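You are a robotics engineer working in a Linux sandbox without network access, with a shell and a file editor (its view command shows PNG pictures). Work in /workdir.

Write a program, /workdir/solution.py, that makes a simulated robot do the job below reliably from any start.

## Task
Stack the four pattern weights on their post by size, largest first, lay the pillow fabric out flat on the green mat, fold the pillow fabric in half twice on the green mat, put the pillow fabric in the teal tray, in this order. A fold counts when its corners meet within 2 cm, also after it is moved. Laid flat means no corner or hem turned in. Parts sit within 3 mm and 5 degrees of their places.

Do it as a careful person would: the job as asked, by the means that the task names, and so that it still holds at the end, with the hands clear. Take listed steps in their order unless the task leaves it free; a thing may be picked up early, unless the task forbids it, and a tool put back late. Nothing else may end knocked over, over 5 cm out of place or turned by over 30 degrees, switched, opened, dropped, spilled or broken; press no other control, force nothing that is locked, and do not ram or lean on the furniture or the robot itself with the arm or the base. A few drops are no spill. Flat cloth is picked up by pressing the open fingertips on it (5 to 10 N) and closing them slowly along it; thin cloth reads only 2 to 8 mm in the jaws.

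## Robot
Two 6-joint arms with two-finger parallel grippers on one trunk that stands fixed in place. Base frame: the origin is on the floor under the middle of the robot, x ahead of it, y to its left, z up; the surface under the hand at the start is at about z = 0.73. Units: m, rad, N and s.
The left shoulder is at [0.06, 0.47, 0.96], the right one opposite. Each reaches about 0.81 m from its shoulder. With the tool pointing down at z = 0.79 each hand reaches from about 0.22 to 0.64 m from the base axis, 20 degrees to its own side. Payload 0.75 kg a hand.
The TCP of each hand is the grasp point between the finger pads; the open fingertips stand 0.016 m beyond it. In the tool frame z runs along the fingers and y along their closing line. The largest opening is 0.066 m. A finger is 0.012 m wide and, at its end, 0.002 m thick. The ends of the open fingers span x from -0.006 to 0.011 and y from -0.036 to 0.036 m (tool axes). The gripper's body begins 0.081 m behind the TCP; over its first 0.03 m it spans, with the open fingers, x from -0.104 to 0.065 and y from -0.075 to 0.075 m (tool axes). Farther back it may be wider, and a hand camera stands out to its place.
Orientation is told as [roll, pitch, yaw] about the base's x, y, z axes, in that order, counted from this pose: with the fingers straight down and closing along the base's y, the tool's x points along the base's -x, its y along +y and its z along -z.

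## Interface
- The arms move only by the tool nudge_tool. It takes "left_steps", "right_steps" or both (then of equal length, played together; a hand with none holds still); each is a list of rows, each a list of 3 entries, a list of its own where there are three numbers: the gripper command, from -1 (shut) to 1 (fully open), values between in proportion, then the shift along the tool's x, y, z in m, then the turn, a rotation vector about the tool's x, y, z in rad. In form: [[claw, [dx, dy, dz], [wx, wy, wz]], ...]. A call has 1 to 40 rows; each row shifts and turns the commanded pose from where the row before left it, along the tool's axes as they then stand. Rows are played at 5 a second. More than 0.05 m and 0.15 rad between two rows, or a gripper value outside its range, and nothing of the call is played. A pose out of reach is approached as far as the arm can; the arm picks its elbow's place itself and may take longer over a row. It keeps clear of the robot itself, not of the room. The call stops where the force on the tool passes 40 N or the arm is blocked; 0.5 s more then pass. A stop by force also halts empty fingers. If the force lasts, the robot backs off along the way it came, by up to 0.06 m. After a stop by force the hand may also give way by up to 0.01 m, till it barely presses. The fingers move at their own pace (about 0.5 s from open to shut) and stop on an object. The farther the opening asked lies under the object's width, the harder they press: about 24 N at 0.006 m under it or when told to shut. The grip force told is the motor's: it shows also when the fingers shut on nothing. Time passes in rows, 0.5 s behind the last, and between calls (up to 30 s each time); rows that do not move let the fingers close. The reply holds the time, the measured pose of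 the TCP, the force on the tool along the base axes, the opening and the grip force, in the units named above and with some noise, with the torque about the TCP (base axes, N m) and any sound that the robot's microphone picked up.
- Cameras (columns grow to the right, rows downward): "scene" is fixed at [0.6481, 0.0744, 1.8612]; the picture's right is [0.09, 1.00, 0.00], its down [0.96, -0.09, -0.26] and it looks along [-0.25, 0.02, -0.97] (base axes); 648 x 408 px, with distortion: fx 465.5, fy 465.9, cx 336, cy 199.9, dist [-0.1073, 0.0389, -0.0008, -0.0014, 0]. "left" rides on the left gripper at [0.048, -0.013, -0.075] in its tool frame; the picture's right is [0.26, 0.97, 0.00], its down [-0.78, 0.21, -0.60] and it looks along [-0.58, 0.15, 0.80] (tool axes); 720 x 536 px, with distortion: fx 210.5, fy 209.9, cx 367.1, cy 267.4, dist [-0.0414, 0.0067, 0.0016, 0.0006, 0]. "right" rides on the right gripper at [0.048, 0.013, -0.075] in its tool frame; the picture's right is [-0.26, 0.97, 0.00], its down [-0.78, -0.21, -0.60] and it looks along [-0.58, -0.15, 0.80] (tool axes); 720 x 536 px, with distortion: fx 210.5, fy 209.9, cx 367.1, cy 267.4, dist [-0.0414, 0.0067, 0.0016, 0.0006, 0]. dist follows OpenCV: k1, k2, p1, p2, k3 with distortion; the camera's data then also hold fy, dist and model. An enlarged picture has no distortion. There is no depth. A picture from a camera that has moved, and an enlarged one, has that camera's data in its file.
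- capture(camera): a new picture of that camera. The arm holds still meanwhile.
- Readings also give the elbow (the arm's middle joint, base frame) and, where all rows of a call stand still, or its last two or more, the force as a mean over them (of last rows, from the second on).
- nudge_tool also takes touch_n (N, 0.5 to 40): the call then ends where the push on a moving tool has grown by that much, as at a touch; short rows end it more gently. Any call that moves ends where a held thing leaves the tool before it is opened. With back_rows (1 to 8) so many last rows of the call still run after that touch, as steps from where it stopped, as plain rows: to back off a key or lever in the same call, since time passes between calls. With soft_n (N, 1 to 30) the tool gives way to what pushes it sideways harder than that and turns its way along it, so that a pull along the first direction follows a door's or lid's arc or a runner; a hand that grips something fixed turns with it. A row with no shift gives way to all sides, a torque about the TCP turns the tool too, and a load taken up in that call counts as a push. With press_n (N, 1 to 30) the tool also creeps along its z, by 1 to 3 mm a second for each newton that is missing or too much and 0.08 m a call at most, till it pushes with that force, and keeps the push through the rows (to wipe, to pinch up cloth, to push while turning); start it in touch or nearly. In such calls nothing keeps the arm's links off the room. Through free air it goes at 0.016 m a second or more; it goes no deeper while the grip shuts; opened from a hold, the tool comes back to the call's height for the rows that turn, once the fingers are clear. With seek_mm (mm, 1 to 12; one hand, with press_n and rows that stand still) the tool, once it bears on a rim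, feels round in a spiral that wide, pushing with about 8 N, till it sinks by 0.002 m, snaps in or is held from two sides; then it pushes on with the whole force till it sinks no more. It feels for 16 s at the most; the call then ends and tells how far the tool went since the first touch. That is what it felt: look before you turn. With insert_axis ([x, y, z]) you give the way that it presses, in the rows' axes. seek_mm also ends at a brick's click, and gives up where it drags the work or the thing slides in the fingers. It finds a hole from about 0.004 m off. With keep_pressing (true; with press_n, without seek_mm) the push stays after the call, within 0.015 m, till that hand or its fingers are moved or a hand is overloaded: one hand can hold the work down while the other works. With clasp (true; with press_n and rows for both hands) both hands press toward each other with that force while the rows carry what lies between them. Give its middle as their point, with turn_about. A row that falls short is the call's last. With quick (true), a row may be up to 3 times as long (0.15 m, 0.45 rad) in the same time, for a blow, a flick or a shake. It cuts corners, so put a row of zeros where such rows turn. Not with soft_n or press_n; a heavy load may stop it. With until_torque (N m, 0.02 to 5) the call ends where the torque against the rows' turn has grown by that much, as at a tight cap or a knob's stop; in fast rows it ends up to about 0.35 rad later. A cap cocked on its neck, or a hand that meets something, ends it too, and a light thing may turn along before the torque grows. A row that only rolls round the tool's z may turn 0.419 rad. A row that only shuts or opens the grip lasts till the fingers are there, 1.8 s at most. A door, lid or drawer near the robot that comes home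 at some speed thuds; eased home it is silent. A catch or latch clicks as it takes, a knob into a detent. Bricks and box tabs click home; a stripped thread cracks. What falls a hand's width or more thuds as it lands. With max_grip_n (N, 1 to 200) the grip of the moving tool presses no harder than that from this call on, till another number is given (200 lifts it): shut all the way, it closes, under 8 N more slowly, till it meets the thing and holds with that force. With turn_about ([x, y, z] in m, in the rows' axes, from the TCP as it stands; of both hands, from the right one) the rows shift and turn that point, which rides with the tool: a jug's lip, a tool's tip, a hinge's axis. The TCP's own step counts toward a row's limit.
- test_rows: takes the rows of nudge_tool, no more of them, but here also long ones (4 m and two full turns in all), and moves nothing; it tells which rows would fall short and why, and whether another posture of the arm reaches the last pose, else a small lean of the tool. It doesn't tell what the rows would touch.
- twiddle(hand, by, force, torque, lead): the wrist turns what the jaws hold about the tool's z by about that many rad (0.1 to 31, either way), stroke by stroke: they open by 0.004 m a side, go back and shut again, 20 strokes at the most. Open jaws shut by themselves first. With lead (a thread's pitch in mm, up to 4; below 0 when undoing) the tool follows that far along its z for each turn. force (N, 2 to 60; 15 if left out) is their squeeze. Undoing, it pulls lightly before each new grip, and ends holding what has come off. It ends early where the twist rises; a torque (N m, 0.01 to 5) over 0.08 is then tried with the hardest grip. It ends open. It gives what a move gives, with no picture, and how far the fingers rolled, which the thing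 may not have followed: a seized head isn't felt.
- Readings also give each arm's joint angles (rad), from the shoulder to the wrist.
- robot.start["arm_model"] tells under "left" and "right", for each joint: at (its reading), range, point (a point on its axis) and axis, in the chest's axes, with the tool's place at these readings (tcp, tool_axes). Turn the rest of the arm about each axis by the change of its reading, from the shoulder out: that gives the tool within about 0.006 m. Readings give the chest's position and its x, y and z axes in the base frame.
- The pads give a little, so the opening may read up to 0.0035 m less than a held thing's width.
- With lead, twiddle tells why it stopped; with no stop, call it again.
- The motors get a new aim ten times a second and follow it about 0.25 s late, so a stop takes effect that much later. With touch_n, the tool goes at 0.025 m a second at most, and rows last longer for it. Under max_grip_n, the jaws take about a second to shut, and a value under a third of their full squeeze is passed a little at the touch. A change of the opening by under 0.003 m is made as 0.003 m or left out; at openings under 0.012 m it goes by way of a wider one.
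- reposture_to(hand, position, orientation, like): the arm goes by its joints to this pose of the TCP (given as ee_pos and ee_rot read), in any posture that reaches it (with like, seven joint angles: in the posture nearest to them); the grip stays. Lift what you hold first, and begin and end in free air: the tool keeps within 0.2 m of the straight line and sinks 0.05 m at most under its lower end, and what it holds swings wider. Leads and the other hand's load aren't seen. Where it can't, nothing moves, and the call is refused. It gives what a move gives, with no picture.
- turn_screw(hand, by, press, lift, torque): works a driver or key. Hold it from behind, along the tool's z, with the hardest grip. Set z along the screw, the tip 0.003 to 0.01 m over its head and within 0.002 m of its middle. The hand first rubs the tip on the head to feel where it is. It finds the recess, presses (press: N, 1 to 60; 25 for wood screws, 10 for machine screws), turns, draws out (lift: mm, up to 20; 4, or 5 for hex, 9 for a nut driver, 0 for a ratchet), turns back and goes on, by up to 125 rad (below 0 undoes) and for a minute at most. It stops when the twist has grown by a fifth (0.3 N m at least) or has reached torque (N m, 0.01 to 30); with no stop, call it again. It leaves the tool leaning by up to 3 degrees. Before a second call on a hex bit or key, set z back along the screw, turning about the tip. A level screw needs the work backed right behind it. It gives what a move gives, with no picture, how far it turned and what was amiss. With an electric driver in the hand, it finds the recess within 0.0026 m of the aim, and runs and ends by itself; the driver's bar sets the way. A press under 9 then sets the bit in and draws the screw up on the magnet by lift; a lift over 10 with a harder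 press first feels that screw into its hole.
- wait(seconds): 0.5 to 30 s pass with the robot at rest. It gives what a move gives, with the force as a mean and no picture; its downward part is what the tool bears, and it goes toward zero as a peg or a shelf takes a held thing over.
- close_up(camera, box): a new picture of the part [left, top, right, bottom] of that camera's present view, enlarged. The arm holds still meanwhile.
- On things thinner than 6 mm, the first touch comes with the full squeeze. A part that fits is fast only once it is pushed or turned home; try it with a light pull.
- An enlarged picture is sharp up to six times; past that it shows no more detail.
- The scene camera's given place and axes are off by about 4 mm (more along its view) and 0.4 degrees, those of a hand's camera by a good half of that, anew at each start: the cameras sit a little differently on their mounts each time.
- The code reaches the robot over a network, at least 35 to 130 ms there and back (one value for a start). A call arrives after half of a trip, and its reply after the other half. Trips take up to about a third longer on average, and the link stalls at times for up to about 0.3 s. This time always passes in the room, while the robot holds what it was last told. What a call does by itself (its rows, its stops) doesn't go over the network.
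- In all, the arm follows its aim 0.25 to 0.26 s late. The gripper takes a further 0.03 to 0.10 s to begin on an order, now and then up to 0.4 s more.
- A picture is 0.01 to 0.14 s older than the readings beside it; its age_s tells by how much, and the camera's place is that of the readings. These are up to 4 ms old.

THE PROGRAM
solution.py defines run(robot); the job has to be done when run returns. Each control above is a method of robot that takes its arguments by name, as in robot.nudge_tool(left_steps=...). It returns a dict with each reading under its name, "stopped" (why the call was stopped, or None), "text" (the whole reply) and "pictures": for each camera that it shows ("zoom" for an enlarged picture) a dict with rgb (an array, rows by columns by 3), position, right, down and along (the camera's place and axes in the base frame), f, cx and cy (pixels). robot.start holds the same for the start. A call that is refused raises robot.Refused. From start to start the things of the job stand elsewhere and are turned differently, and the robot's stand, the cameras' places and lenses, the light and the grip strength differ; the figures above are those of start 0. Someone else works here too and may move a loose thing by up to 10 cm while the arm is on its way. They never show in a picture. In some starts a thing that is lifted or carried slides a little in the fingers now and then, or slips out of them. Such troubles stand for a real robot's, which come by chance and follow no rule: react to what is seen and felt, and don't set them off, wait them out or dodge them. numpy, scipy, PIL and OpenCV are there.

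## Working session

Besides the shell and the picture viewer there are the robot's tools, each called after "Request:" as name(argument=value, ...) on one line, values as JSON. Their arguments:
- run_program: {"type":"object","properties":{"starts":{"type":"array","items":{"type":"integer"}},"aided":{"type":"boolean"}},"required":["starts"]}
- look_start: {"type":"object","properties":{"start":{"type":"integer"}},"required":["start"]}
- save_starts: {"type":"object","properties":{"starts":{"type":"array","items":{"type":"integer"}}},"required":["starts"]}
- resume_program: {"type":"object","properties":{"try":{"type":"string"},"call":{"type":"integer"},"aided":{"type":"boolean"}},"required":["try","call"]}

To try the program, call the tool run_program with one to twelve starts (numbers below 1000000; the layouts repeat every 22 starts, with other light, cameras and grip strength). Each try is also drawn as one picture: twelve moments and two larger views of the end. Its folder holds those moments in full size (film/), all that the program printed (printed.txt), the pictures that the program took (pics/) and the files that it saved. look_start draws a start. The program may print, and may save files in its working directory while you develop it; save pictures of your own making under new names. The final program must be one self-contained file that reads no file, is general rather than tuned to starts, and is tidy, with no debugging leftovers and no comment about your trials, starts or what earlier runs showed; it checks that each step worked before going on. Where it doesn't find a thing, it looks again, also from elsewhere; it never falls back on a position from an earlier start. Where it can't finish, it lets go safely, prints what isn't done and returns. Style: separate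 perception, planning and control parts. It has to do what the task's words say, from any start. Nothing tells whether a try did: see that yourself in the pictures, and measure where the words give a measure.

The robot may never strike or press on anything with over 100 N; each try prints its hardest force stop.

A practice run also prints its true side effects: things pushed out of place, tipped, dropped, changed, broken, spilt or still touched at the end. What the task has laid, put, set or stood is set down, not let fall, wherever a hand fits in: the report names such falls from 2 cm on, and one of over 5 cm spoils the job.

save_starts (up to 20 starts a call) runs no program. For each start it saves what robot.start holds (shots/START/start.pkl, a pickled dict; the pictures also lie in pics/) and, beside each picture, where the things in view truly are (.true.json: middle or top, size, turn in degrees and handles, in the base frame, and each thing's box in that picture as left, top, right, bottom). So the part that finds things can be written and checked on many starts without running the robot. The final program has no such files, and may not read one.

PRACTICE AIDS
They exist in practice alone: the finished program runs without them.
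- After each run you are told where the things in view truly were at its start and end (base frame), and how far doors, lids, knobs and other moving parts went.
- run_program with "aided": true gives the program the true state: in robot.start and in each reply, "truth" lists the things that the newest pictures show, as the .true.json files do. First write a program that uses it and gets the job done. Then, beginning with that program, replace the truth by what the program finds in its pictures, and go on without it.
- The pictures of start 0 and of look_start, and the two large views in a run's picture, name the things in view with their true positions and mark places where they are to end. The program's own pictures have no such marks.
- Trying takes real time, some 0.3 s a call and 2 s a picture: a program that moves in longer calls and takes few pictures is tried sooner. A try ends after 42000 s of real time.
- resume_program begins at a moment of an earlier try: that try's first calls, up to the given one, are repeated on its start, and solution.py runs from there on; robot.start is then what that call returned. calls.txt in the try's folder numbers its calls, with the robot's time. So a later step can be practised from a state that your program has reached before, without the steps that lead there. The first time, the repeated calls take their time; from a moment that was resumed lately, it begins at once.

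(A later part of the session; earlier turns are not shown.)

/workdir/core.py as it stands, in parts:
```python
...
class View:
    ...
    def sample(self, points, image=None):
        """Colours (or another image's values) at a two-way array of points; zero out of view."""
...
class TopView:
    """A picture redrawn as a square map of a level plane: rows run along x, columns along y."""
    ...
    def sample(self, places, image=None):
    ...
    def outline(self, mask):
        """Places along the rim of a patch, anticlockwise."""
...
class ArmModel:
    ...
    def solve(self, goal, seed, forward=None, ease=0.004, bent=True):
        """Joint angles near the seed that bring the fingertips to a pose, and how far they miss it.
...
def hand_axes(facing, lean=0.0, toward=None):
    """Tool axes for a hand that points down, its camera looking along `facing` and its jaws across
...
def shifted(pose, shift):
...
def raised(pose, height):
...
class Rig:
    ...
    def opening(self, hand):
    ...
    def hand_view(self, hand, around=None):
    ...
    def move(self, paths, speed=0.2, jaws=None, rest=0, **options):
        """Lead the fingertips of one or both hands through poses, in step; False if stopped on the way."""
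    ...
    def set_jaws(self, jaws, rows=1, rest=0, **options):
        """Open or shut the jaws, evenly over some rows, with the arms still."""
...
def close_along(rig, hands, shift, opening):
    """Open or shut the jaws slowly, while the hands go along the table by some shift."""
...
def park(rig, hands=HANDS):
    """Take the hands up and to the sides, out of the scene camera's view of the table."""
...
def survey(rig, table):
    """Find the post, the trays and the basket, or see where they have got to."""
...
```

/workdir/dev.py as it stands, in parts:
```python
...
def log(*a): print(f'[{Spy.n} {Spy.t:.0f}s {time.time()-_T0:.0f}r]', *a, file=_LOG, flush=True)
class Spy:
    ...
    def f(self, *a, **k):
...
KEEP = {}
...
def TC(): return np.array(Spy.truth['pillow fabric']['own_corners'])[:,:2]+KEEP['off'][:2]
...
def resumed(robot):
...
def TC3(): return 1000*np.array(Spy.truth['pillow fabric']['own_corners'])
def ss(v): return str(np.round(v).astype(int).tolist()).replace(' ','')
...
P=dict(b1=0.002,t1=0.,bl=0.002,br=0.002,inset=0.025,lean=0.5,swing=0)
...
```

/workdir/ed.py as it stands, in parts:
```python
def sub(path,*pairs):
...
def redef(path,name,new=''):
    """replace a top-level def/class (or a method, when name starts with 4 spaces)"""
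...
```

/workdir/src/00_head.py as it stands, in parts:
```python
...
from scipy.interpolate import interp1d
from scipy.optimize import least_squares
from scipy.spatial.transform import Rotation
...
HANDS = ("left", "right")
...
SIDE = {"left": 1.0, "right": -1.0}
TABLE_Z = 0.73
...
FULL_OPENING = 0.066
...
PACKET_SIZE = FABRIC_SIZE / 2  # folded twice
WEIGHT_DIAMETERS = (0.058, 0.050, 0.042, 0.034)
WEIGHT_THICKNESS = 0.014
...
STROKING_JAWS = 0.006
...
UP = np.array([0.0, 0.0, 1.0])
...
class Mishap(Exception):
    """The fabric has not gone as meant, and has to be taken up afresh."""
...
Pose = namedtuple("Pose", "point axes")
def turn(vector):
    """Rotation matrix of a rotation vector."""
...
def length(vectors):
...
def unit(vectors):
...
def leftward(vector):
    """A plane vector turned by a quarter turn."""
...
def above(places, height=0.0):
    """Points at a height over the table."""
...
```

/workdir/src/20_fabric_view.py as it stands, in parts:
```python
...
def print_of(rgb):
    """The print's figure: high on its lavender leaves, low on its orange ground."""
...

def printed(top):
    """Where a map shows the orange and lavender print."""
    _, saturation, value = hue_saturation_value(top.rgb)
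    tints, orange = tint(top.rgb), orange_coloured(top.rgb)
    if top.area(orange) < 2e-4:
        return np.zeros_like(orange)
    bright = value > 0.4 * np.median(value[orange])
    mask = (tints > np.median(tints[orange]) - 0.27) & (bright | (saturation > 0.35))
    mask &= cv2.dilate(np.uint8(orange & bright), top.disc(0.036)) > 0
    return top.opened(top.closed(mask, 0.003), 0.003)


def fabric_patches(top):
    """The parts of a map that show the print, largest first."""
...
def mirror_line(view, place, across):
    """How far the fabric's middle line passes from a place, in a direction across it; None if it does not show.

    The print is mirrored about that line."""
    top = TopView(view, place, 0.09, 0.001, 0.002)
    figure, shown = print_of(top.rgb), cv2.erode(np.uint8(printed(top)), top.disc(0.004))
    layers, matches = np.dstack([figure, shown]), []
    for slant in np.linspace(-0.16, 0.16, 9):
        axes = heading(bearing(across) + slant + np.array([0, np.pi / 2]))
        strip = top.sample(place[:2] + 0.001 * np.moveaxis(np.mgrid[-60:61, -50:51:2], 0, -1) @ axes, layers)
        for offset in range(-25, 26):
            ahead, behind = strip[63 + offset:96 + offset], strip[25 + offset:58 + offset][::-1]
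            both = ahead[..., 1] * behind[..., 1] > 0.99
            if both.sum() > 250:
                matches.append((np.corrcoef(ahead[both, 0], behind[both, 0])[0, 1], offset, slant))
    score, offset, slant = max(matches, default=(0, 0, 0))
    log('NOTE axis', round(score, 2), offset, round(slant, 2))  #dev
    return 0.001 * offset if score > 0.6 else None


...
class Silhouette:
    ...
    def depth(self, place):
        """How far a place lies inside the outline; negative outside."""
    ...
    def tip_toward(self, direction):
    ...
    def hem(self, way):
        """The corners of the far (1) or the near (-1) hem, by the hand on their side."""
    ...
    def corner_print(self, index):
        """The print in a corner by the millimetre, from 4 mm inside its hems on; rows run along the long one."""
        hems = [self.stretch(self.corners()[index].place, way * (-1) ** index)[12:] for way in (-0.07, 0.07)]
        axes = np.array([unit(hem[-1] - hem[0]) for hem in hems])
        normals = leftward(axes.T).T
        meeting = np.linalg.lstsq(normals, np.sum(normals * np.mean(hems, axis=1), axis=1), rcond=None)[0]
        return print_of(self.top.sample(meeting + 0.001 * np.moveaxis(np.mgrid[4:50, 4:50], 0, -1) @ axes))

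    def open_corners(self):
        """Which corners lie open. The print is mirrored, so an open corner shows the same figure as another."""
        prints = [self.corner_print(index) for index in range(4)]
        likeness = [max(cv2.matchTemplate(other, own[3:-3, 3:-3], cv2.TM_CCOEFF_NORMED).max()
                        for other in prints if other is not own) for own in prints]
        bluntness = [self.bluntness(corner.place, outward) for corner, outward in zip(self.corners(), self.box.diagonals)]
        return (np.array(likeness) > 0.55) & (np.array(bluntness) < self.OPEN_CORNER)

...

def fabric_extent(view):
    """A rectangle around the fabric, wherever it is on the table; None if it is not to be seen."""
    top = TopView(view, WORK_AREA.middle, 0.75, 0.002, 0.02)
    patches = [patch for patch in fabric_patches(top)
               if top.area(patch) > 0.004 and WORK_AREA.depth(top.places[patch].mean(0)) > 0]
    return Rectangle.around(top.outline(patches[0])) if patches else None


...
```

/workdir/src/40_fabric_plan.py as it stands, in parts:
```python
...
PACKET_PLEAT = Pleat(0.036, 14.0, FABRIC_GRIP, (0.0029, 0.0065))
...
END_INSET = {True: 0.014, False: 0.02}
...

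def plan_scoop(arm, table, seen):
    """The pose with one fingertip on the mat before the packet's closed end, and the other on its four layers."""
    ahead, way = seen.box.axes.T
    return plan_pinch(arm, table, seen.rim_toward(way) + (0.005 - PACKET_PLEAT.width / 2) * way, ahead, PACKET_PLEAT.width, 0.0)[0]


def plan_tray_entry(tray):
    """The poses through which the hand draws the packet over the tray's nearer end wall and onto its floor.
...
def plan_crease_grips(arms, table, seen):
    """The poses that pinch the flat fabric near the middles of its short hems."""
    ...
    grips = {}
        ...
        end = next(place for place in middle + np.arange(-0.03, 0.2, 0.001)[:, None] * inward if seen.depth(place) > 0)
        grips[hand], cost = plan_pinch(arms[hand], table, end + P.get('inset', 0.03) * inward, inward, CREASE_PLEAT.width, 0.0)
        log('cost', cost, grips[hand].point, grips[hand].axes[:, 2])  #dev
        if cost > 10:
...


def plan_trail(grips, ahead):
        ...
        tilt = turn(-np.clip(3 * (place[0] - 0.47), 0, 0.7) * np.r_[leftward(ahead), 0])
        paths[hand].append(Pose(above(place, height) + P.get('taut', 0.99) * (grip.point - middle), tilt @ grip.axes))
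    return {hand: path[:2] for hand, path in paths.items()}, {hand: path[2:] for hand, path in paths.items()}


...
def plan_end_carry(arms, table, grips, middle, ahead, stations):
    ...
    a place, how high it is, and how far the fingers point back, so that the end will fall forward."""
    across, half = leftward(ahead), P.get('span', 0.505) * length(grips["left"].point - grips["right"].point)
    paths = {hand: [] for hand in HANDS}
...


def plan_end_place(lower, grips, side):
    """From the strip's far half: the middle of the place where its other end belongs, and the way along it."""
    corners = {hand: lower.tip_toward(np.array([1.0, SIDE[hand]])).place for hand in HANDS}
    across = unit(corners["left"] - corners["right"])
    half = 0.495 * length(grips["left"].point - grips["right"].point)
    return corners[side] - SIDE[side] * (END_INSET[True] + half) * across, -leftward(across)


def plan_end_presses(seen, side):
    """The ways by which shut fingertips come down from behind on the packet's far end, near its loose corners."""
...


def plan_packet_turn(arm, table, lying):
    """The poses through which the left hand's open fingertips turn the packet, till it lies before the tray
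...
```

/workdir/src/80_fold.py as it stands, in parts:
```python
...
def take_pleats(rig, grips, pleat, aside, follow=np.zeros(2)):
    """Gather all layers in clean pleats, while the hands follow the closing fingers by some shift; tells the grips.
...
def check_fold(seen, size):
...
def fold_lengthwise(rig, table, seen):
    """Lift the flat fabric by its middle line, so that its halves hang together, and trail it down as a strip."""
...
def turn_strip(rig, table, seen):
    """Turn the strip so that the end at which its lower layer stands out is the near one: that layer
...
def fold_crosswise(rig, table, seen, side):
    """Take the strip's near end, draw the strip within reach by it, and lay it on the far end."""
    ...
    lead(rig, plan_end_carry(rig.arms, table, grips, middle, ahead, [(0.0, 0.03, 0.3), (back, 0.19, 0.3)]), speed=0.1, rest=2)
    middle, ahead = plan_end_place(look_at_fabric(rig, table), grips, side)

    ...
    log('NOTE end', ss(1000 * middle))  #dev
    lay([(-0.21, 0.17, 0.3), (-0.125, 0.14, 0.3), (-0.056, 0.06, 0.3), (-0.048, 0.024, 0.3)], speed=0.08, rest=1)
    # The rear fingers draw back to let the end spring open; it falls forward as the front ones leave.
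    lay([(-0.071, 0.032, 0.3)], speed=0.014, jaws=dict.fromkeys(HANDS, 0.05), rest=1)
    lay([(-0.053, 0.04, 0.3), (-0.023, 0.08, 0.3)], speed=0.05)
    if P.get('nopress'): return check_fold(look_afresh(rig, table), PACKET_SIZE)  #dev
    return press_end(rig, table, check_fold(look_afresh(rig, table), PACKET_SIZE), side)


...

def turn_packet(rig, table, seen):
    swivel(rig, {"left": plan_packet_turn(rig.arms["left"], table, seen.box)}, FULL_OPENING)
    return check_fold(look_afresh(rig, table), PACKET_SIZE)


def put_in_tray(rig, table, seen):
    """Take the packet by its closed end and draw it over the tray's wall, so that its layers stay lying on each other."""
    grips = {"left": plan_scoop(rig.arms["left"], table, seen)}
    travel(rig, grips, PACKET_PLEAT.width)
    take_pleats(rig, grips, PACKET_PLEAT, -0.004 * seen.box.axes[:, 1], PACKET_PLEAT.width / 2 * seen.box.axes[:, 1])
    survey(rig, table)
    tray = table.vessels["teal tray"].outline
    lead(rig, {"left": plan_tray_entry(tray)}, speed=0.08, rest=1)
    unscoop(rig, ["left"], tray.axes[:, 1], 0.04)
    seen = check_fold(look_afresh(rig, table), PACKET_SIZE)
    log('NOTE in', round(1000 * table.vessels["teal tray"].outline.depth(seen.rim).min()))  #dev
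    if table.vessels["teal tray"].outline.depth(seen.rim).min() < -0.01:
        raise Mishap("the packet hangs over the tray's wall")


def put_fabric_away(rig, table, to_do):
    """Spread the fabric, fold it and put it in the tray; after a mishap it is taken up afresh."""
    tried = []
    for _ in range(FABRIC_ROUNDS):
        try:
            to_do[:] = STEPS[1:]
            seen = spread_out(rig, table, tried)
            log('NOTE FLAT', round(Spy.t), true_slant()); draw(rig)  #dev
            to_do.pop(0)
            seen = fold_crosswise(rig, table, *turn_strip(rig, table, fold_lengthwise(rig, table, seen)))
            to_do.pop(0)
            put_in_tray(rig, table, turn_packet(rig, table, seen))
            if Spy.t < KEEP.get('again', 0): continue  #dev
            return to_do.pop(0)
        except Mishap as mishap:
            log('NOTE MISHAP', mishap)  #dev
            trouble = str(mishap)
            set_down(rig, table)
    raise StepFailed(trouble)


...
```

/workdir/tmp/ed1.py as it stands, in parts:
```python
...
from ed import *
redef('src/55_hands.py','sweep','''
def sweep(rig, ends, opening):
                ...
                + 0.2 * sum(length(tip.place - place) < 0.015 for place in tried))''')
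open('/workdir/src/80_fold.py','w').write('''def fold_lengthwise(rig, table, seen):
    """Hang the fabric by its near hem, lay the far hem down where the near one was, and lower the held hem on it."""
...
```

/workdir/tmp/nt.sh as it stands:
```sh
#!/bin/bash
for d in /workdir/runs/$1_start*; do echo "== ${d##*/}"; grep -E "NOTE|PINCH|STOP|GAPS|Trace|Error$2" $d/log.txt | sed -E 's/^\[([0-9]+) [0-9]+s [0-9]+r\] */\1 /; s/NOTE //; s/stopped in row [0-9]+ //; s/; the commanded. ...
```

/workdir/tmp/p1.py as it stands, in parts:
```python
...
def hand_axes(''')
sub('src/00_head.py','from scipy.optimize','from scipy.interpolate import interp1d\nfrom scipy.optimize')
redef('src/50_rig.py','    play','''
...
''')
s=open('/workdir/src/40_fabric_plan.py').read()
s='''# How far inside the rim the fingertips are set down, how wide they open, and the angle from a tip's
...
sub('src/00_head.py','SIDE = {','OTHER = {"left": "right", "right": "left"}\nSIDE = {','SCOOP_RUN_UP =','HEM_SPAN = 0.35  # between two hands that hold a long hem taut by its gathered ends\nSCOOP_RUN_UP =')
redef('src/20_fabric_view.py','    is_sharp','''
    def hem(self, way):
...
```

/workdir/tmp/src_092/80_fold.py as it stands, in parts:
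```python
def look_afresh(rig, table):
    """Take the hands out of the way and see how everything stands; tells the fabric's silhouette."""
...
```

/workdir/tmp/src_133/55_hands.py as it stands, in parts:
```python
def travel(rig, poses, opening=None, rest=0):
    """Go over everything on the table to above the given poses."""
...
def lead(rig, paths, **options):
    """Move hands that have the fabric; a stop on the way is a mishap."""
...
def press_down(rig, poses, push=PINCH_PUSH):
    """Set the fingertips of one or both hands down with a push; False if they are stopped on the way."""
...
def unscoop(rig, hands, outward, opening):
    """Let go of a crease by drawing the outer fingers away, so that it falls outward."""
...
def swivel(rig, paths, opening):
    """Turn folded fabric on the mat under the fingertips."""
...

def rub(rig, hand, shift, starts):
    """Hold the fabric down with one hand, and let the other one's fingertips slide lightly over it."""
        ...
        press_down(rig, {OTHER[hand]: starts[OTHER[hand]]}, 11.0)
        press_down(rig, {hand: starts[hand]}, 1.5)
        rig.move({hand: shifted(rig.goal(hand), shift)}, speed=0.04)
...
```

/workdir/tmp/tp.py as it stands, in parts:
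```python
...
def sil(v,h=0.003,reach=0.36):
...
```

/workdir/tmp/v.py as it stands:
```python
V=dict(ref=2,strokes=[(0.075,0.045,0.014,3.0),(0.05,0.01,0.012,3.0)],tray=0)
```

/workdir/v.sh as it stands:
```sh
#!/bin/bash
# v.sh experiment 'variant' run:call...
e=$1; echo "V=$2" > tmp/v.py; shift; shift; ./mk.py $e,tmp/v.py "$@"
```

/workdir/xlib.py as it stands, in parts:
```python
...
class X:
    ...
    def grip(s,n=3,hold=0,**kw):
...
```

View /workdir/tmp/a.png

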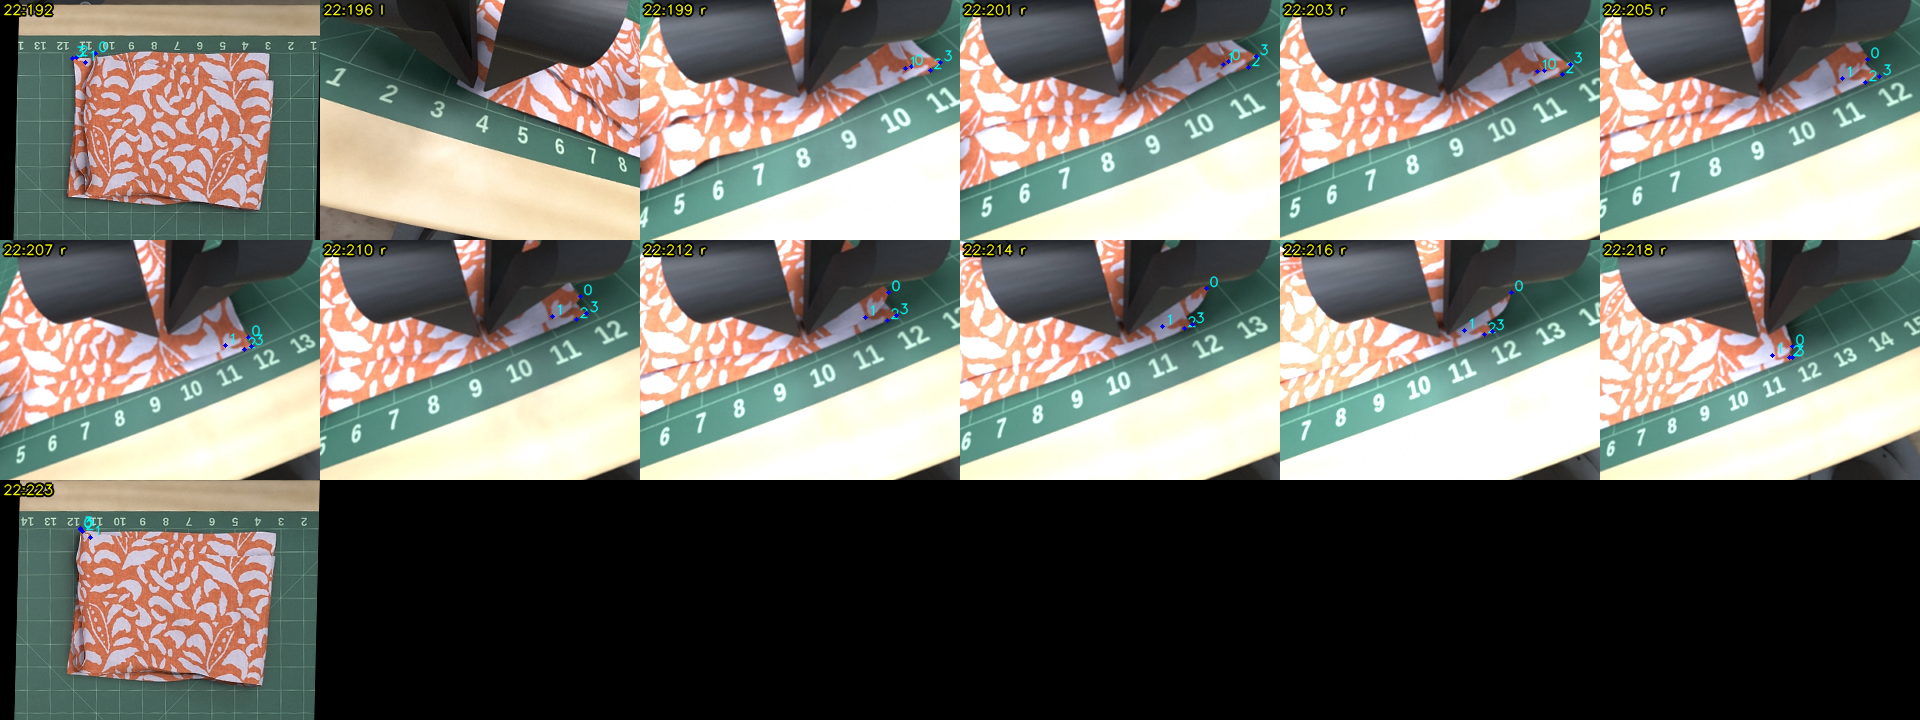

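```bash
cd /workdir && cp -r src tmp/src_141 && python3 - <<'E'
from ed import *
sub('src/00_head.py',"from scipy.optimize import least_squares","from scipy.optimize import least_squares, minimize",
"WEIGHT_DIAMETERS =","CORNERS_MEET = 0.0185  # the 2 cm that a fold may be off, less what measuring it may miss\nWEIGHT_DIAMETERS =")
sub('src/20_fabric_view.py',
'''"""The print in a corner by the millimetre, from 4 mm inside its hems on; rows run along the long one."""''','''"""The print in a corner by the millimetre; rows run along the long hem."""''',
"return print_of(self.top.sample(meeting + 0.001 * np.moveaxis(np.mgrid[4:50, 4:50], 0, -1) @ axes))","return print_of(self.top.sample(meeting + millimetres(np.mgrid[:76, :54]) @ axes))",
"prints = [self.corner_print(index) for index in range(4)]","prints = [self.corner_print(index)[4:50, 4:50] for index in range(4)]",
"0.001 * np.moveaxis(np.mgrid[-60:61, -50:51:2], 0, -1) @ axes","millimetres(np.mgrid[-60:61, -50:51:2]) @ axes",
"def printed(top):",'''def millimetres(grid):
    """A grid that is told in millimetres, as a two-way array of places."""
    return 0.001 * np.moveaxis(grid, 0, -1)


def printed(top):''',
"    def open_corners(self):",'''    def corner_figure(self):
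        """The print that all four corners show."""
        return np.median([self.corner_print(index) for index in range(4)], axis=0)

    def open_corners(self):''',
"def fabric_extent(view):",'''# Where the four corners of a packet lie, and the ways from there along its long and its short hems.
LooseCorner = namedtuple("LooseCorner", "place axes")


def loose_corner(packet, side):
    """The loose corner of a packet that lies with its closed end to the left, and was folded open on a given side."""
    axes = np.array([packet.box.axes[:, 1], -SIDE[side] * packet.box.axes[:, 0]])
    return LooseCorner(packet.tip_toward(-axes.sum(0)).place, axes)


def outermost_corner(views, corner):
    """Where the lines of sight to the very tip of a packet's loose corner meet; None if it does not show."""
    sights = []
    for view in views:
        top = TopView(view, corner.place, 0.06, 0.0005)
        for patch in fabric_patches(top)[:1]:
            rim = top.outline(patch)
            ray = unit(above(rim[np.argmin(rim @ corner.axes.sum(0))]) - view.pose.point)
            sights.append((np.eye(3) - np.outer(ray, ray), view.pose.point))
    if len(sights) < 2:
        return None
    return np.linalg.solve(sum(across for across, _ in sights), sum(across @ origin for across, origin in sights))


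def uppermost_corner(views, corner, figure):
    """The corner of a packet's uppermost layer, found by laying the print of a flat corner on it; None if it does not show."""
    def surface(along, across, yaw, height, sag, curl):
        """The points of a corner, by the millimetre, that sags and then curls up toward its short hem."""
        slopes = np.interp(np.arange(60), [17, 27, 39, 49], [curl, sag, sag, 0.0])
        short, rise = (np.cumsum(part[::-1])[::-1, None] for part in (1 - np.cos(slopes), np.sin(slopes)))
        grid = np.mgrid[:60, :36] + np.array([along + short, across + 0 * short])
        return above(corner.place + millimetres(grid) @ corner.axes @ turn(yaw * UP)[:2, :2]) + 0.001 * (height + rise[..., None]) * UP

    def flat_fit(yaw):
        places = corner.place + millimetres(np.mgrid[6:130, -16:84]) @ corner.axes @ turn(yaw * UP)[:2, :2]
        shown = print_of(views[0].sample(above(places, 0.008)))
        _, score, _, (across, along) = cv2.minMaxLoc(cv2.matchTemplate(shown, figure[26:, 4:], cv2.TM_CCOEFF_NORMED))
        return score, along - 20, across - 20, yaw

    def misfit(shape):
        shown = [print_of(view.sample(surface(*shape))) for view in views]
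        return -np.mean([np.corrcoef(seen[part].ravel(), figure[part].ravel())[0, 1]
                         for seen, part in product(shown, (np.s_[2:25, 2:36], np.s_[2:60, 2:36]))])

    flat = max(map(flat_fit, np.linspace(-0.2, 0.2, 9)))[1:]
    first = np.array(min((flat + rest for rest in product((4, 8, 12, 16), (-0.4, -0.1, 0.2), np.arange(0, 1.3, 0.25))), key=misfit))
    fit = minimize(misfit, first, method="Nelder-Mead",
                   options=dict(initial_simplex=np.vstack([first, first + np.diag([1.5, 1.5, 0.04, 2, 0.15, 0.15])]), xatol=0.01))
    log('NOTE fit', round(-fit.fun, 2), fit.x[3:].round(1))  #dev
    return surface(*fit.x)[0, 0] if fit.fun < -0.7 else None


def fabric_extent(view):''')
sub('src/40_fabric_plan.py',"P.get('inset', 0.03)","0.03","P.get('taut', 0.99) * (grip.point - middle)","grip.point - middle","P.get('span', 0.505)","0.505")
redef('src/40_fabric_plan.py','plan_end_place','''
def plan_end_place(lower, grips, side):
    """From the strip's far half: its loose corner, the middle of the place where its other end belongs, and the way along it."""
    corners = {hand: lower.tip_toward(np.array([1.0, SIDE[hand]])).place for hand in HANDS}
    across = unit(corners["left"] - corners["right"])
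    half = 0.495 * length(grips["left"].point - grips["right"].point)
    return corners[side], corners[side] - SIDE[side] * (END_INSET[True] + half) * across, -leftward(across)
''')
redef('src/40_fabric_plan.py','plan_end_presses','''
def plan_end_presses(corner):
    """The ways by which shut fingertips come down from behind on the packet's open end, near its loose corner."""
    return [[Pose(above(corner.place + [back, inset] @ corner.axes, height), hand_axes(-leftward(corner.axes[0])))
             for back, height in ((0.05, 0.04), (0.045, 0.02), (0.016, 0.016), (0.016, 0.005))] for inset in (0.008, 0.035, 0.01)]


def plan_tug(packet, corner):
    """The poses that pin the packet's inner layer, where it stands out at the closed end, and that bear on the uppermost one."""
    along, inward = corner.axes
    places = {"left": packet.tip_toward(0.6 * along - inward).place + [-0.014, 0.008] @ corner.axes,
              "right": corner.place + [0.07, 0.016] @ corner.axes}
    return {hand: Pose(above(place, 0.003), hand_axes(-leftward(along), 0.33, -SIDE[hand] * along)) for hand, place in places.items()}


def plan_corner_looks(corner):
    """Two poses from which a hand's camera looks down on a loose corner, past the walls of a tray."""
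    ahead = -leftward(corner.axes[0])
    return [Pose(above(corner.place + [back, 0.025] @ corner.axes + 0.05 * ahead, 0.1), hand_axes(ahead)) for back in (0.02, 0.11)]
''')
sub('src/80_fold.py',"    middle, ahead = plan_end_place(","    meeting, middle, ahead = plan_end_place(",
"[(-0.21, 0.17, 0.3), (-0.125, 0.14, 0.3), (-0.056, 0.06, 0.3), (-0.048, 0.024, 0.3)]","[(-0.215, 0.17, 0.3), (-0.13, 0.14, 0.3), (-0.062, 0.06, 0.3), (-0.054, 0.024, 0.3)]",
"[(-0.071, 0.032, 0.3)]","[(-0.077, 0.032, 0.3)]","[(-0.053, 0.04, 0.3), (-0.023, 0.08, 0.3)]","[(-0.059, 0.04, 0.3), (-0.029, 0.08, 0.3)]",
"""    if P.get('nopress'): return check_fold(look_afresh(rig, table), PACKET_SIZE)  #dev
    return press_end(rig, table, check_fold(look_afresh(rig, table), PACKET_SIZE), side)
""","""    seen = check_fold(look_afresh(rig, table), PACKET_SIZE)
    beyond = seen.tip_toward(ahead + SIDE[side] * leftward(ahead)).place - meeting
    log('NOTE beyond', ss(1000 * beyond), ss(TC()[KEEP['rel'][0][0]] * 1000 - 1000 * meeting) if Spy.truth else '')  #dev
    if length(beyond + LOWEST_LAYER_SHORT * ahead) > CORNERS_MEET:
        raise Mishap("the strip's end has fallen beyond the other one")
    return seen
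""")
sub('src/00_head.py',"WEIGHT_DIAMETERS =","LOWEST_LAYER_SHORT = 0.01  # how far the first fold leaves the lower layer behind the upper one, at one end\nWEIGHT_DIAMETERS =")
redef('src/80_fold.py','press_end','')
redef('src/80_fold.py','turn_packet','''
def turn_packet(rig, table, seen):
    swivel(rig, {"left": plan_packet_turn(rig.arms["left"], table, seen.box)}, FULL_OPENING)
    return check_fold(look_afresh(rig, table), PACKET_SIZE)


def corner_gap(rig, hand, corner, figure):
    """Measure a packet's loose corner: how far the uppermost layer's lies from the outermost one, along both hems and up."""
    views = []
    for pose in plan_corner_looks(corner):
        travel(rig, {hand: pose}, FULL_OPENING, rest=1)
        views.append(rig.hand_view(hand, above(corner.place + np.array(list(product((-0.025, 0.11), (-0.025, 0.07)))) @ corner.axes)))
    uppermost, outermost = uppermost_corner(views, corner, figure), outermost_corner(views, corner)
    if uppermost is None or outermost is None:
        raise Mishap("the packet's corners do not lie open on each other")
    gap = uppermost - outermost
    note_gap(corner, uppermost, outermost)  #dev
    return np.r_[corner.axes @ gap[:2], gap[2]]


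def press_end(rig, corner):
    """Tip the packet's uppermost end forward and press it flat: the grip has left a kink in it."""
    presses = plan_end_presses(corner)
    travel(rig, {"right": presses[0][0]}, STROKING_JAWS)
    for *approach, end in presses:
        rig.move({"right": approach}, speed=0.08)
        press_down(rig, {"right": end}, 10.0)
        rig.move({"right": raised(end, 0.035)}, speed=0.1)


def even_corners(rig, table, seen, side, figure):
    """Press the packet's open end, and draw its uppermost layer forward till the corners meet."""
    press_end(rig, loose_corner(seen, side))
    for tugs in range(4):
        seen = check_fold(look_afresh(rig, table), PACKET_SIZE)
        corner = loose_corner(seen, side)
        gap = corner_gap(rig, "right", corner, figure)
        # The inner layer's corner lies about a centimetre ahead of the uppermost one, and is not drawn along.
        if gap[0] < 0.009 or gap[0] > CORNERS_MEET + 0.011 or tugs == 3:
            break
        rub(rig, "right", -gap[0] * corner.axes[0], plan_tug(seen, corner), 3.0)
    if length(gap) > CORNERS_MEET:
        raise Mishap("the fabric's corners do not meet")
    return seen
''')
redef('src/80_fold.py','put_in_tray','''
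def put_in_tray(rig, table, seen, side, figure):
    """Take the packet by its closed end and draw it over the tray's wall, so that its layers stay lying on each other."""
    park(rig, ["right"])
    grips = {"left": plan_scoop(rig.arms["left"], table, seen)}
    travel(rig, grips, PACKET_PLEAT.width)
    take_pleats(rig, grips, PACKET_PLEAT, -0.004 * seen.box.axes[:, 1], PACKET_PLEAT.width / 2 * seen.box.axes[:, 1])
    survey(rig, table)
    tray = table.vessels["teal tray"].outline
    lead(rig, {"left": plan_tray_entry(tray)}, speed=0.08, rest=1)
    unscoop(rig, ["left"], tray.axes[:, 1], 0.04)
    seen = check_fold(look_afresh(rig, table), PACKET_SIZE)
    log('NOTE in', round(1000 * table.vessels["teal tray"].outline.depth(seen.rim).min()))  #dev
    if table.vessels["teal tray"].outline.depth(seen.rim).min() < -0.01:
        raise Mishap("the packet hangs over the tray's wall")
    if length(corner_gap(rig, "left", loose_corner(seen, side), figure)) > CORNERS_MEET:
        raise Mishap("the fabric's corners have parted in the tray")
''')
sub('src/80_fold.py',"""            seen = fold_crosswise(rig, table, *turn_strip(rig, table, fold_lengthwise(rig, table, seen)))
            to_do.pop(0)
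            put_in_tray(rig, table, turn_packet(rig, table, seen))
""","""            figure = seen.corner_figure()
            KEEP['figure'] = figure  #dev
            seen, side = turn_strip(rig, table, fold_lengthwise(rig, table, seen))
            seen = turn_packet(rig, table, fold_crosswise(rig, table, seen, side))
            seen = even_corners(rig, table, seen, side, figure)
            to_do.pop(0)
            put_in_tray(rig, table, seen, side, figure)
""")
sub('src/55_hands.py',"def rub(rig, hand, shift, starts):","def rub(rig, hand, shift, starts, push=1.5):","press_down(rig, {hand: starts[hand]}, 1.5)","press_down(rig, {hand: starts[hand]}, push)")
open('dev.py','a').write('''
def note_gap(corner,T,O):
    loc=lambda q:1000*np.r_[corner.axes@(q[:2]-O[:2]),q[2]-TABLE_Z]
    if Spy.truth: C=TC3()/1000+KEEP['off']; log('NOTE gap',round(1000*length(T-O)),ss(loc(T)),ss(loc(O)[2:]),'true',round(1000*length(C[:,None]-C[None]).max()),ss([loc(c) for c in C]))
    else: log('NOTE gap',round(1000*length(T-O)),ss(loc(T)),ss(loc(O)[2:]))
''')
E
./mk.py e38.py; python3 - <<'E'
import sys; sys.path.insert(0,'/workdir/tmp')
from tp import *
import base64
s=sil([v for v in views('133_start22') if v.n==126][0]); f=s.corner_figure(); print(f.dtype,f.shape)
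open('/workdir/fig.py','w').write('FIG=np.float32(np.frombuffer(base64.b64decode(%r),np.float16).reshape(76,54))\n'%base64.b64encode(np.float16(f).tobytes()))
E
cat > e74.py <<'E'
def s1(rig,table,seen): seen,KEEP['side']=turn_strip(rig,table,seen); return seen
STAGES=[fold_lengthwise,s1,lambda r,t,s:fold_crosswise(r,t,s,KEEP['side']),turn_packet,lambda r,t,s:even_corners(r,t,s,KEEP['side'],FIG),lambda r,t,s:put_in_tray(r,t,s,KEEP['side'],FIG)]
def main(robot):
    rig,table=resumed(robot); P.update(V.get('P',{})); log('NOTE',str(V).replace("'",'').replace(' ','')); seen=look_afresh(rig,table); KEEP.update({'side':'right',**V.get('keep',{})})
    for k in range(V.get('from',0),V.get('to',6)):
        seen=STAGES[k](rig,table,seen); log('NOTE at',Spy.n)
E
./v.sh fig.py,e74.py "{'from':3}" 133_start22:175
```

```text
float32 (76, 54)
```

Request:
resume_program(try="133_start22", call=175, aided=true)

```text
start 22: the program ran to its end; ended at 361 s after 83 calls; force stops 0; side effects: none; picture: runs/142_start22/film.png
truly, at the start (base frame, m): weight post middle [0.554, -0.252, 0.772], turned 93.0 degrees; large pattern weight middle [0.424, -0.294, 0.744], turned -69.0 degrees; medium pattern weight middle [0.313, -0.263, 0.744], turned -69.0 degrees; small pattern weight middle [0.332, -0.328, 0.744], turned -79.0 degrees; tiny pattern weight middle [0.396, -0.222, 0.744], turned -69.0 degrees; pillow fabric middle [0.685, 0.479, 0.753], its own corners [[0.739, 0.59, 0.745], [0.573, 0.54, 0.739], [0.615, 0.371, 0.739], [0.809, 0.431, 0.747]], 27% lying open; green mat top [0.475, 0.075, 0.73], turned 90.0 degrees; fabric tray top [0.39, 0.48, 0.734], turned -93.0 degrees; pattern weight tray middle [0.369, -0.283, 0.736], turned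 -69.0 degrees; teal tray middle [0.39, 0.48, 0.75], turned -93.0 degrees
truly, at the end (base frame, m): weight post middle [0.554, -0.252, 0.772], turned 93.0 degrees; large pattern weight middle [0.424, -0.294, 0.744], turned -69.0 degrees; medium pattern weight middle [0.313, -0.263, 0.744], turned -69.0 degrees; small pattern weight middle [0.332, -0.328, 0.744], turned -79.0 degrees; tiny pattern weight middle [0.396, -0.222, 0.744], turned -69.0 degrees; pillow fabric middle [0.38, 0.108, 0.734], its own corners [[0.299, 0.011, 0.743], [0.311, 0.013, 0.731], [0.305, 0.002, 0.732], [0.307, -0.002, 0.736]], 29% lying open; green mat top [0.475, 0.075, 0.73], turned 90.0 degrees; fabric tray top [0.39, 0.48, 0.734], turned -93.0 degrees; teal tray middle [0.39, 0.48, 0.75], turned -93.0 degrees; pattern weight tray middle [0.369, -0.283, 0.736], turned -69.0 degrees; remnant basket middle [0.687, 0.476, 0.76], turned -74.0 degrees
                                                                                                               ~~~~~~~~~~~^^^^^^^^^^^^^^^^^^^^^^^^
  File "solution.py", line 2195, in put_in_tray
    take_pleats(rig, grips, PACKET_PLEAT, -0.004 * seen.box.axes[:, 1], PACKET_PLEAT.width / 2 * seen.box.axes[:, 1])
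    ~~~~~~~~~~~^^^^^^^^^^^^^^^^^^^^^^^^^^^^^^^^^^^^^^^^^^^^^^^^^^^^^^^^^^^^^^^^^^^^^^^^^^^^^^^^^^^^^^^^^^^^^^^^^^^^^^
  File "solution.py", line 2085, in take_pleats
    raise Mishap("the jaws get no clean hold of all layers")
<run_path>.Mishap: the jaws get no clean hold of all layers
```

```bash
cd /workdir; bash tmp/nt.sh $(tmp/L); R=0.15 python3 tmp/hv.py $(tmp/L) 5 22:200-300
```

```text
== 142_start22
177 {from:3}|192 FOLD[27,[-2,12,21],[5,4,1],[-2,-6,1],[0,-10,5]]|192 size [20,6] 1.085|192 at 192|209 FOLD[18,[-2,-1,14],[4,10,1],[-2,-1,2],[0,-7,6]]|209 size [20,7] 1.088|213 fit 0.97 [ 7.2 -0.1  0.4]|213 gap 16 [6,0,13] [-2] true 18 [[6,-1,14],[17,5,1],[6,-1,2],[0,1,6]]|213 at 213|219 STOP (left hand): LT|221 Pl0.0021|230 Pl0.0023|238 Pl0.0013|246 Pl0.0021|254 Pl0.0013|258 Traceback (most recent call last):|    seen=STAGES[k](rig,table,seen); log('at',Spy.n)|
```

View /workdir/tmp/a.png

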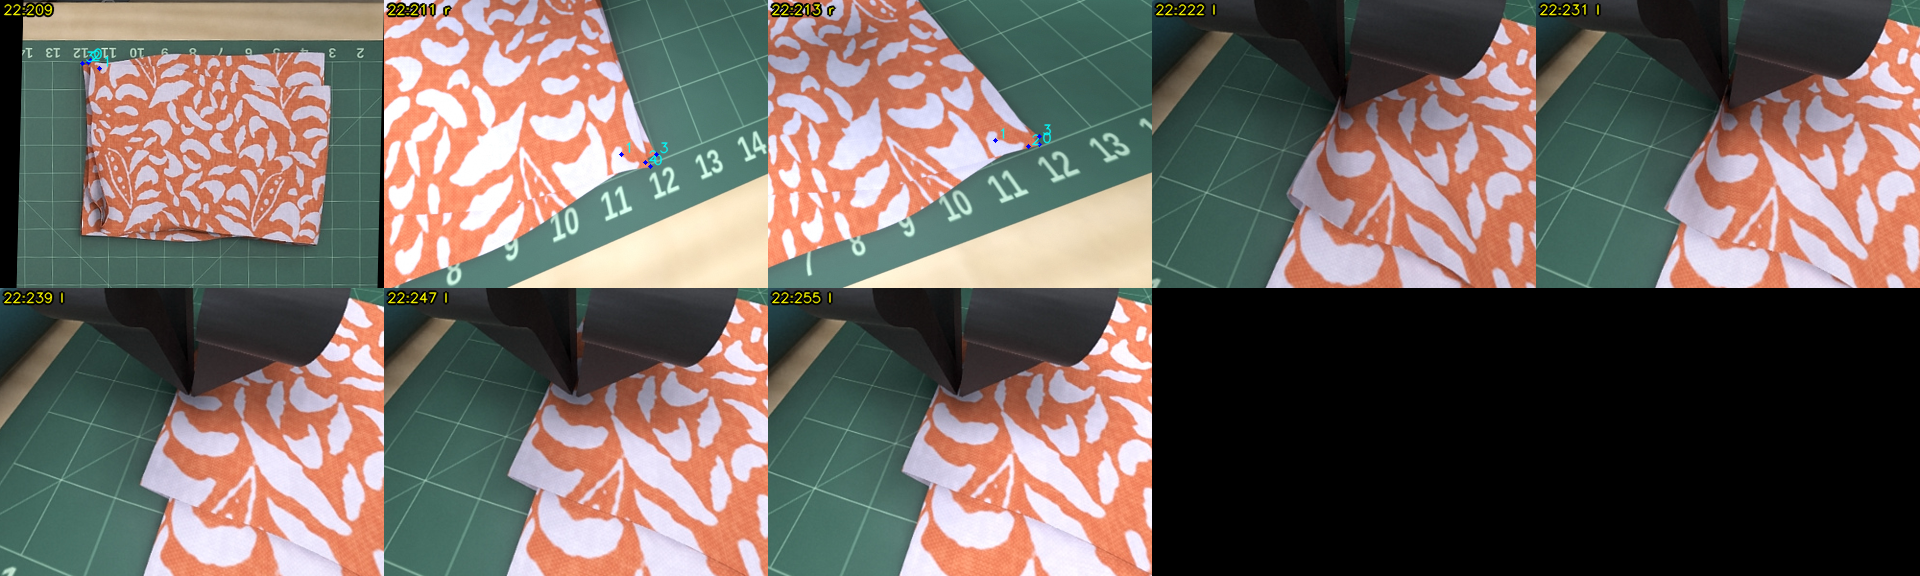

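```bash
cd /workdir && python3 - <<'E'
from ed import *
redef('src/80_fold.py','take_pleats','''
def try_pleats(rig, grips, pleat, follow):
    """Gather pleats, while the hands follow the closing fingers by some shift.

    Jaws that have not got all layers cleanly let them out again; tells these hands."""
    if not press_down(rig, grips, pleat.push):
        raise Mishap("a hand was stopped on its way")
    close_along(rig, grips, follow, pleat.grip)
    rig.move({hand: raised(shifted(grip, follow), 0.012) for hand, grip in grips.items()}, speed=0.05, rest=2)
    for h in grips: log('PINCHED', h, rig.opening(h)); rig.hand_view(h)  #dev
    failed = [hand for hand in grips if not pleat.thickness[0] < rig.opening(hand) < pleat.thickness[1]]
    if failed:
        press_down(rig, {hand: shifted(grips[hand], follow) for hand in failed})
        close_along(rig, failed, -follow, pleat.width)
        rig.move({hand: raised(grips[hand], 0.03) for hand in failed}, speed=0.1)
    return failed


def take_pleats(rig, grips, pleat, aside, follow=np.zeros(2)):
    """Get a clean pleat in both hands, trying a little aside if need be; tells the grips."""
    grips, failed = dict(grips), HANDS
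    for way in (0, 1, -2, 1.5, -1):
        grips.update({hand: shifted(grips[hand], way * aside) for hand in failed})
        failed = try_pleats(rig, {hand: grips[hand] for hand in failed}, pleat, follow)
        if not failed:
            return {hand: shifted(grip, follow) for hand, grip in grips.items()}
    raise Mishap("the jaws get no clean hold of all layers")
''')
sub('src/80_fold.py','''    park(rig, ["right"])
    grips = {"left": plan_scoop(rig.arms["left"], table, seen)}
    travel(rig, grips, PACKET_PLEAT.width)
    take_pleats(rig, grips, PACKET_PLEAT, -0.004 * seen.box.axes[:, 1], PACKET_PLEAT.width / 2 * seen.box.axes[:, 1])
''','''    take_packet(rig, table)
''','def put_in_tray(rig, table, seen, side, figure):','''def take_packet(rig, table):
    """Scoop up the packet's closed end; the inner crease may lie some way behind the outer one."""
    for width in P.get('widths', PACKET_PLEAT.width + np.array([0.0, 0.011, 0.005, 0.017, -0.005])):
        seen = look_afresh(rig, table)
        grips = {"left": plan_scoop(rig.arms["left"], table, seen, width)}
        travel(rig, grips, width)
        if not try_pleats(rig, grips, PACKET_PLEAT._replace(width=width), width / 2 * seen.box.axes[:, 1]):
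            return
    raise Mishap("the jaws get no clean hold of all layers")


def put_in_tray(rig, table, side, figure):''',"put_in_tray(rig, table, seen, side, figure)","put_in_tray(rig, table, side, figure)","            seen = even_corners(","            even_corners(",
'''        raise Mishap("the fabric's corners do not meet")
    return seen


def take_packet''','''        raise Mishap("the fabric's corners do not meet")


def take_packet''')
sub('src/40_fabric_plan.py',"def plan_scoop(arm, table, seen):","def plan_scoop(arm, table, seen, width):","(0.005 - PACKET_PLEAT.width / 2) * way, ahead, PACKET_PLEAT.width, 0.0)","(0.005 - width / 2) * way, ahead, width, 0.0)")
sub('e74.py',"put_in_tray(r,t,s,","put_in_tray(r,t,")
E
./v.sh fig.py,e74.py "{'from':3,'P':{'widths':[0.047,0.053,0.042]}}" 133_start22:175
```

```text
(no output)
```

Request:
resume_program(try="133_start22", call=175, aided=true)

```text
start 22: the program ran to its end; ended at 337 s after 60 calls; force stops 0; side effects: none; picture: runs/143_start22/film.png
truly, at the start (base frame, m): weight post middle [0.554, -0.252, 0.772], turned 93.0 degrees; large pattern weight middle [0.424, -0.294, 0.744], turned -69.0 degrees; medium pattern weight middle [0.313, -0.263, 0.744], turned -69.0 degrees; small pattern weight middle [0.332, -0.328, 0.744], turned -79.0 degrees; tiny pattern weight middle [0.396, -0.222, 0.744], turned -69.0 degrees; pillow fabric middle [0.685, 0.479, 0.753], its own corners [[0.739, 0.59, 0.745], [0.573, 0.54, 0.739], [0.615, 0.371, 0.739], [0.809, 0.431, 0.747]], 27% lying open; green mat top [0.475, 0.075, 0.73], turned 90.0 degrees; fabric tray top [0.39, 0.48, 0.734], turned -93.0 degrees; pattern weight tray middle [0.369, -0.283, 0.736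], turned -69.0 degrees; teal tray middle [0.39, 0.48, 0.75], turned -93.0 degrees
truly, at the end (base frame, m): weight post middle [0.554, -0.252, 0.772], turned 93.0 degrees; large pattern weight middle [0.424, -0.294, 0.744], turned -69.0 degrees; medium pattern weight middle [0.313, -0.263, 0.744], turned -69.0 degrees; small pattern weight middle [0.332, -0.328, 0.744], turned -79.0 degrees; tiny pattern weight middle [0.396, -0.222, 0.744], turned -69.0 degrees; pillow fabric middle [0.4, 0.463, 0.739], its own corners [[0.319, 0.369, 0.75], [0.327, 0.368, 0.735], [0.324, 0.357, 0.735], [0.325, 0.359, 0.74]], 27% lying open; green mat top [0.475, 0.075, 0.73], turned 90.0 degrees; fabric tray top [0.39, 0.48, 0.734], turned -93.0 degrees; teal tray middle [0.39, 0.48, 0.75], turned -93.0 degrees; remnant basket middle [0.687, 0.476, 0.76], turned -74.0 degrees; pattern weight tray middle [0.369, -0.283, 0.736], turned -69.0 degrees

  File "solution.py", line 2420, in <lambda>
    STAGES=[fold_lengthwise,s1,lambda r,t,s:fold_crosswise(r,t,s,KEEP['side']),turn_packet,lambda r,t,s:even_corners(r,t,s,KEEP['side'],FIG),lambda r,t,s:put_in_tray(r,t,KEEP['side'],FIG)]
                                                                                                                                                          ~~~~~~~~~~~^^^^^^^^^^^^^^^^^^^^^^
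  File "solution.py", line 2218, in put_in_tray
    raise Mishap("the fabric's corners have parted in the tray")
<run_path>.Mishap: the fabric's corners have parted in the tray
```

```bash
cd /workdir; bash tmp/nt.sh $(tmp/L); R=0.15 python3 tmp/hv.py $(tmp/L) 4 22:214-300
```

```text
== 143_start22
177 {from:3,P:{widths:[0.047,0.053,0.042]}}|192 FOLD[27,[-2,12,21],[5,4,1],[-2,-6,1],[0,-10,5]]|192 size [20,6] 1.086|192 at 192|209 FOLD[17,[-2,-1,14],[4,9,1],[-2,-1,2],[0,-7,6]]|209 size [19,7] 1.09|213 fit 0.96 [3.  0.1 0.5]|213 gap 7 [4,0,14] [8] true 17 [[3,0,14],[13,6,1],[3,0,2],[-3,2,6]]|213 at 213|222 Pl0.0034|231 FOLD[19,[-5,6,20],[3,5,5],[0,-6,5],[1,-4,10]]|231 size [13,-3] 1.017|231 in 5|235 fit 0.96 [10.6 -0.2  0.6]|235 gap 20 [9,-1,19] [1] true 20 [[10,-2,20],[9,6,5],[-2,3,5],[0,4,10]]|235 Traceback (most recent call last):|    seen=STAGES[k](rig,table,seen); log('at',Spy.n)|
```

View /workdir/tmp/a.png

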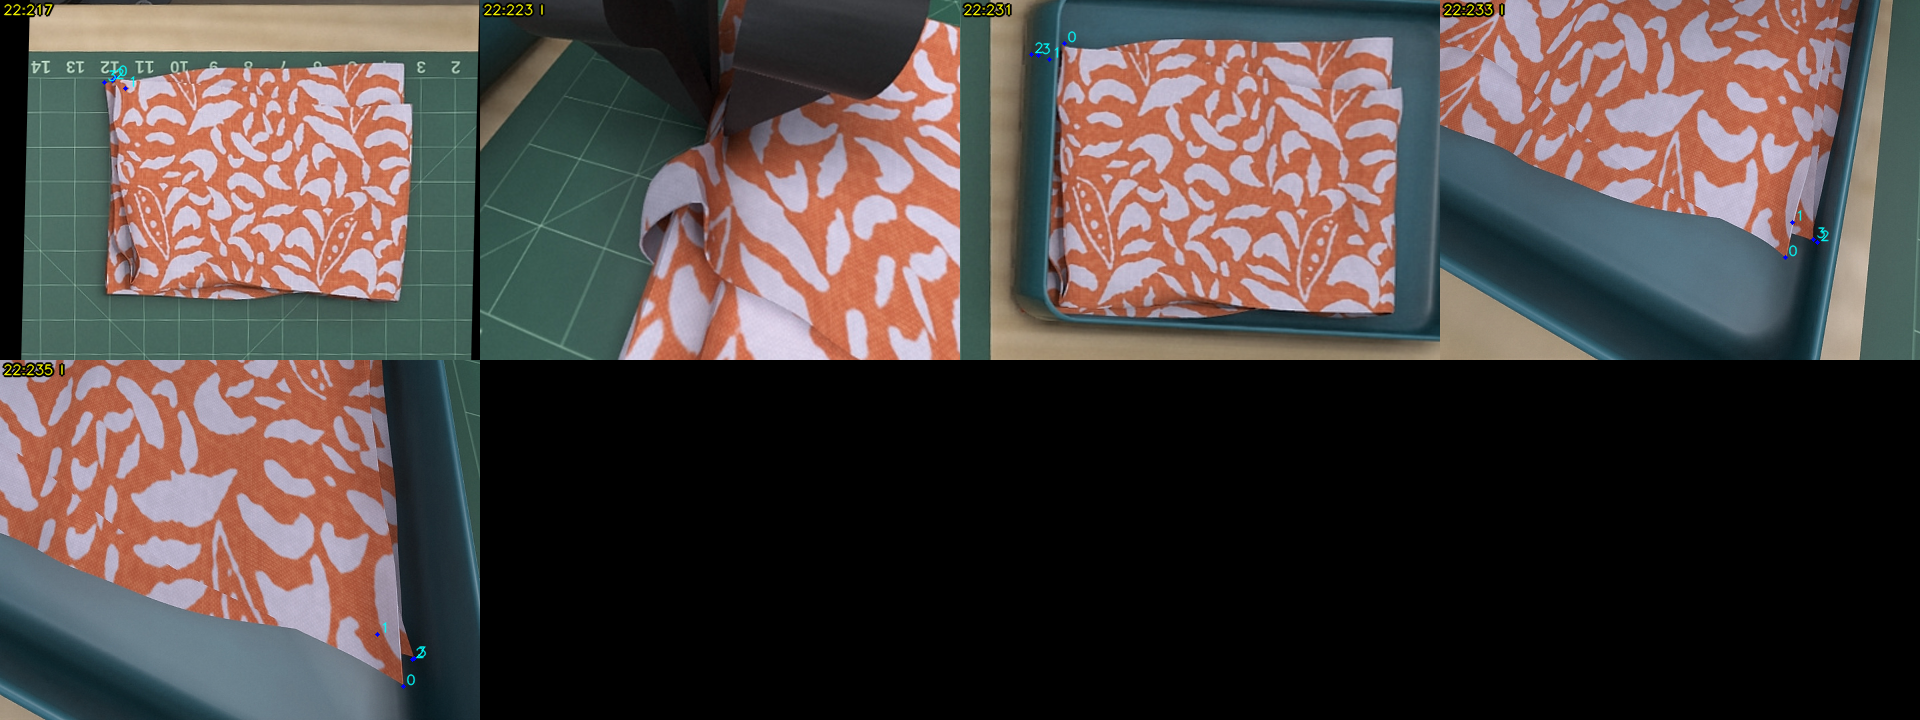

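```bash
cd /workdir && cat > e75.py <<'E'
def main(robot):
    rig,table=resumed(robot); log('NOTE',str(V).replace("'",'').replace(' ','')); seen=look_afresh(rig,table); h='right'
    seen=turn_packet(rig,table,seen); corner=loose_corner(seen,'right')
    def rel(tag):
        rig.hand_view(h); C=TC3(); Q=np.c_[(C[:,:2]-C[2,:2])@corner.axes.T,C[:,2]-730]; log('NOTE',tag,int(length(C[:,None]-C[None]).max()),ss(Q))
    presses=plan_end_presses(corner)[:V['n']]; travel(rig,{h:presses[0][0]},STROKING_JAWS)
    for *approach,end in presses:
        rig.move({h:approach},speed=0.08); press_down(rig,{h:end},10.0); rig.move({h:raised(end,0.035)},speed=0.1); rel('p')
    for u,v,w0,w1,push in V['ridges']:
        T=(TC3()[0]/1000+KEEP['off'])[:2]; pose=Pose(above(T+[u+w0/2,v]@corner.axes,0.004),hand_axes(-leftward(corner.axes[0])))
        rig.set_jaws({h:w0}); rig.move({h:raised(pose,0.03)}); press_down(rig,{h:pose},push); rel('down')
        rig.set_jaws({h:w1},rows=4); rel('shut'); rig.set_jaws({h:w0+0.003},rows=4); rel('open')
        rig.move({h:raised(pose,0.035)},speed=0.1); rel('up')
    look_afresh(rig,table)
E
./v.sh e75.py "dict(n=1,ridges=[(0.002,0.008,0.04,0.03,6),(0.002,0.008,0.04,0.018,6)])" 133_start22:175
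```

```text
(no output)
```

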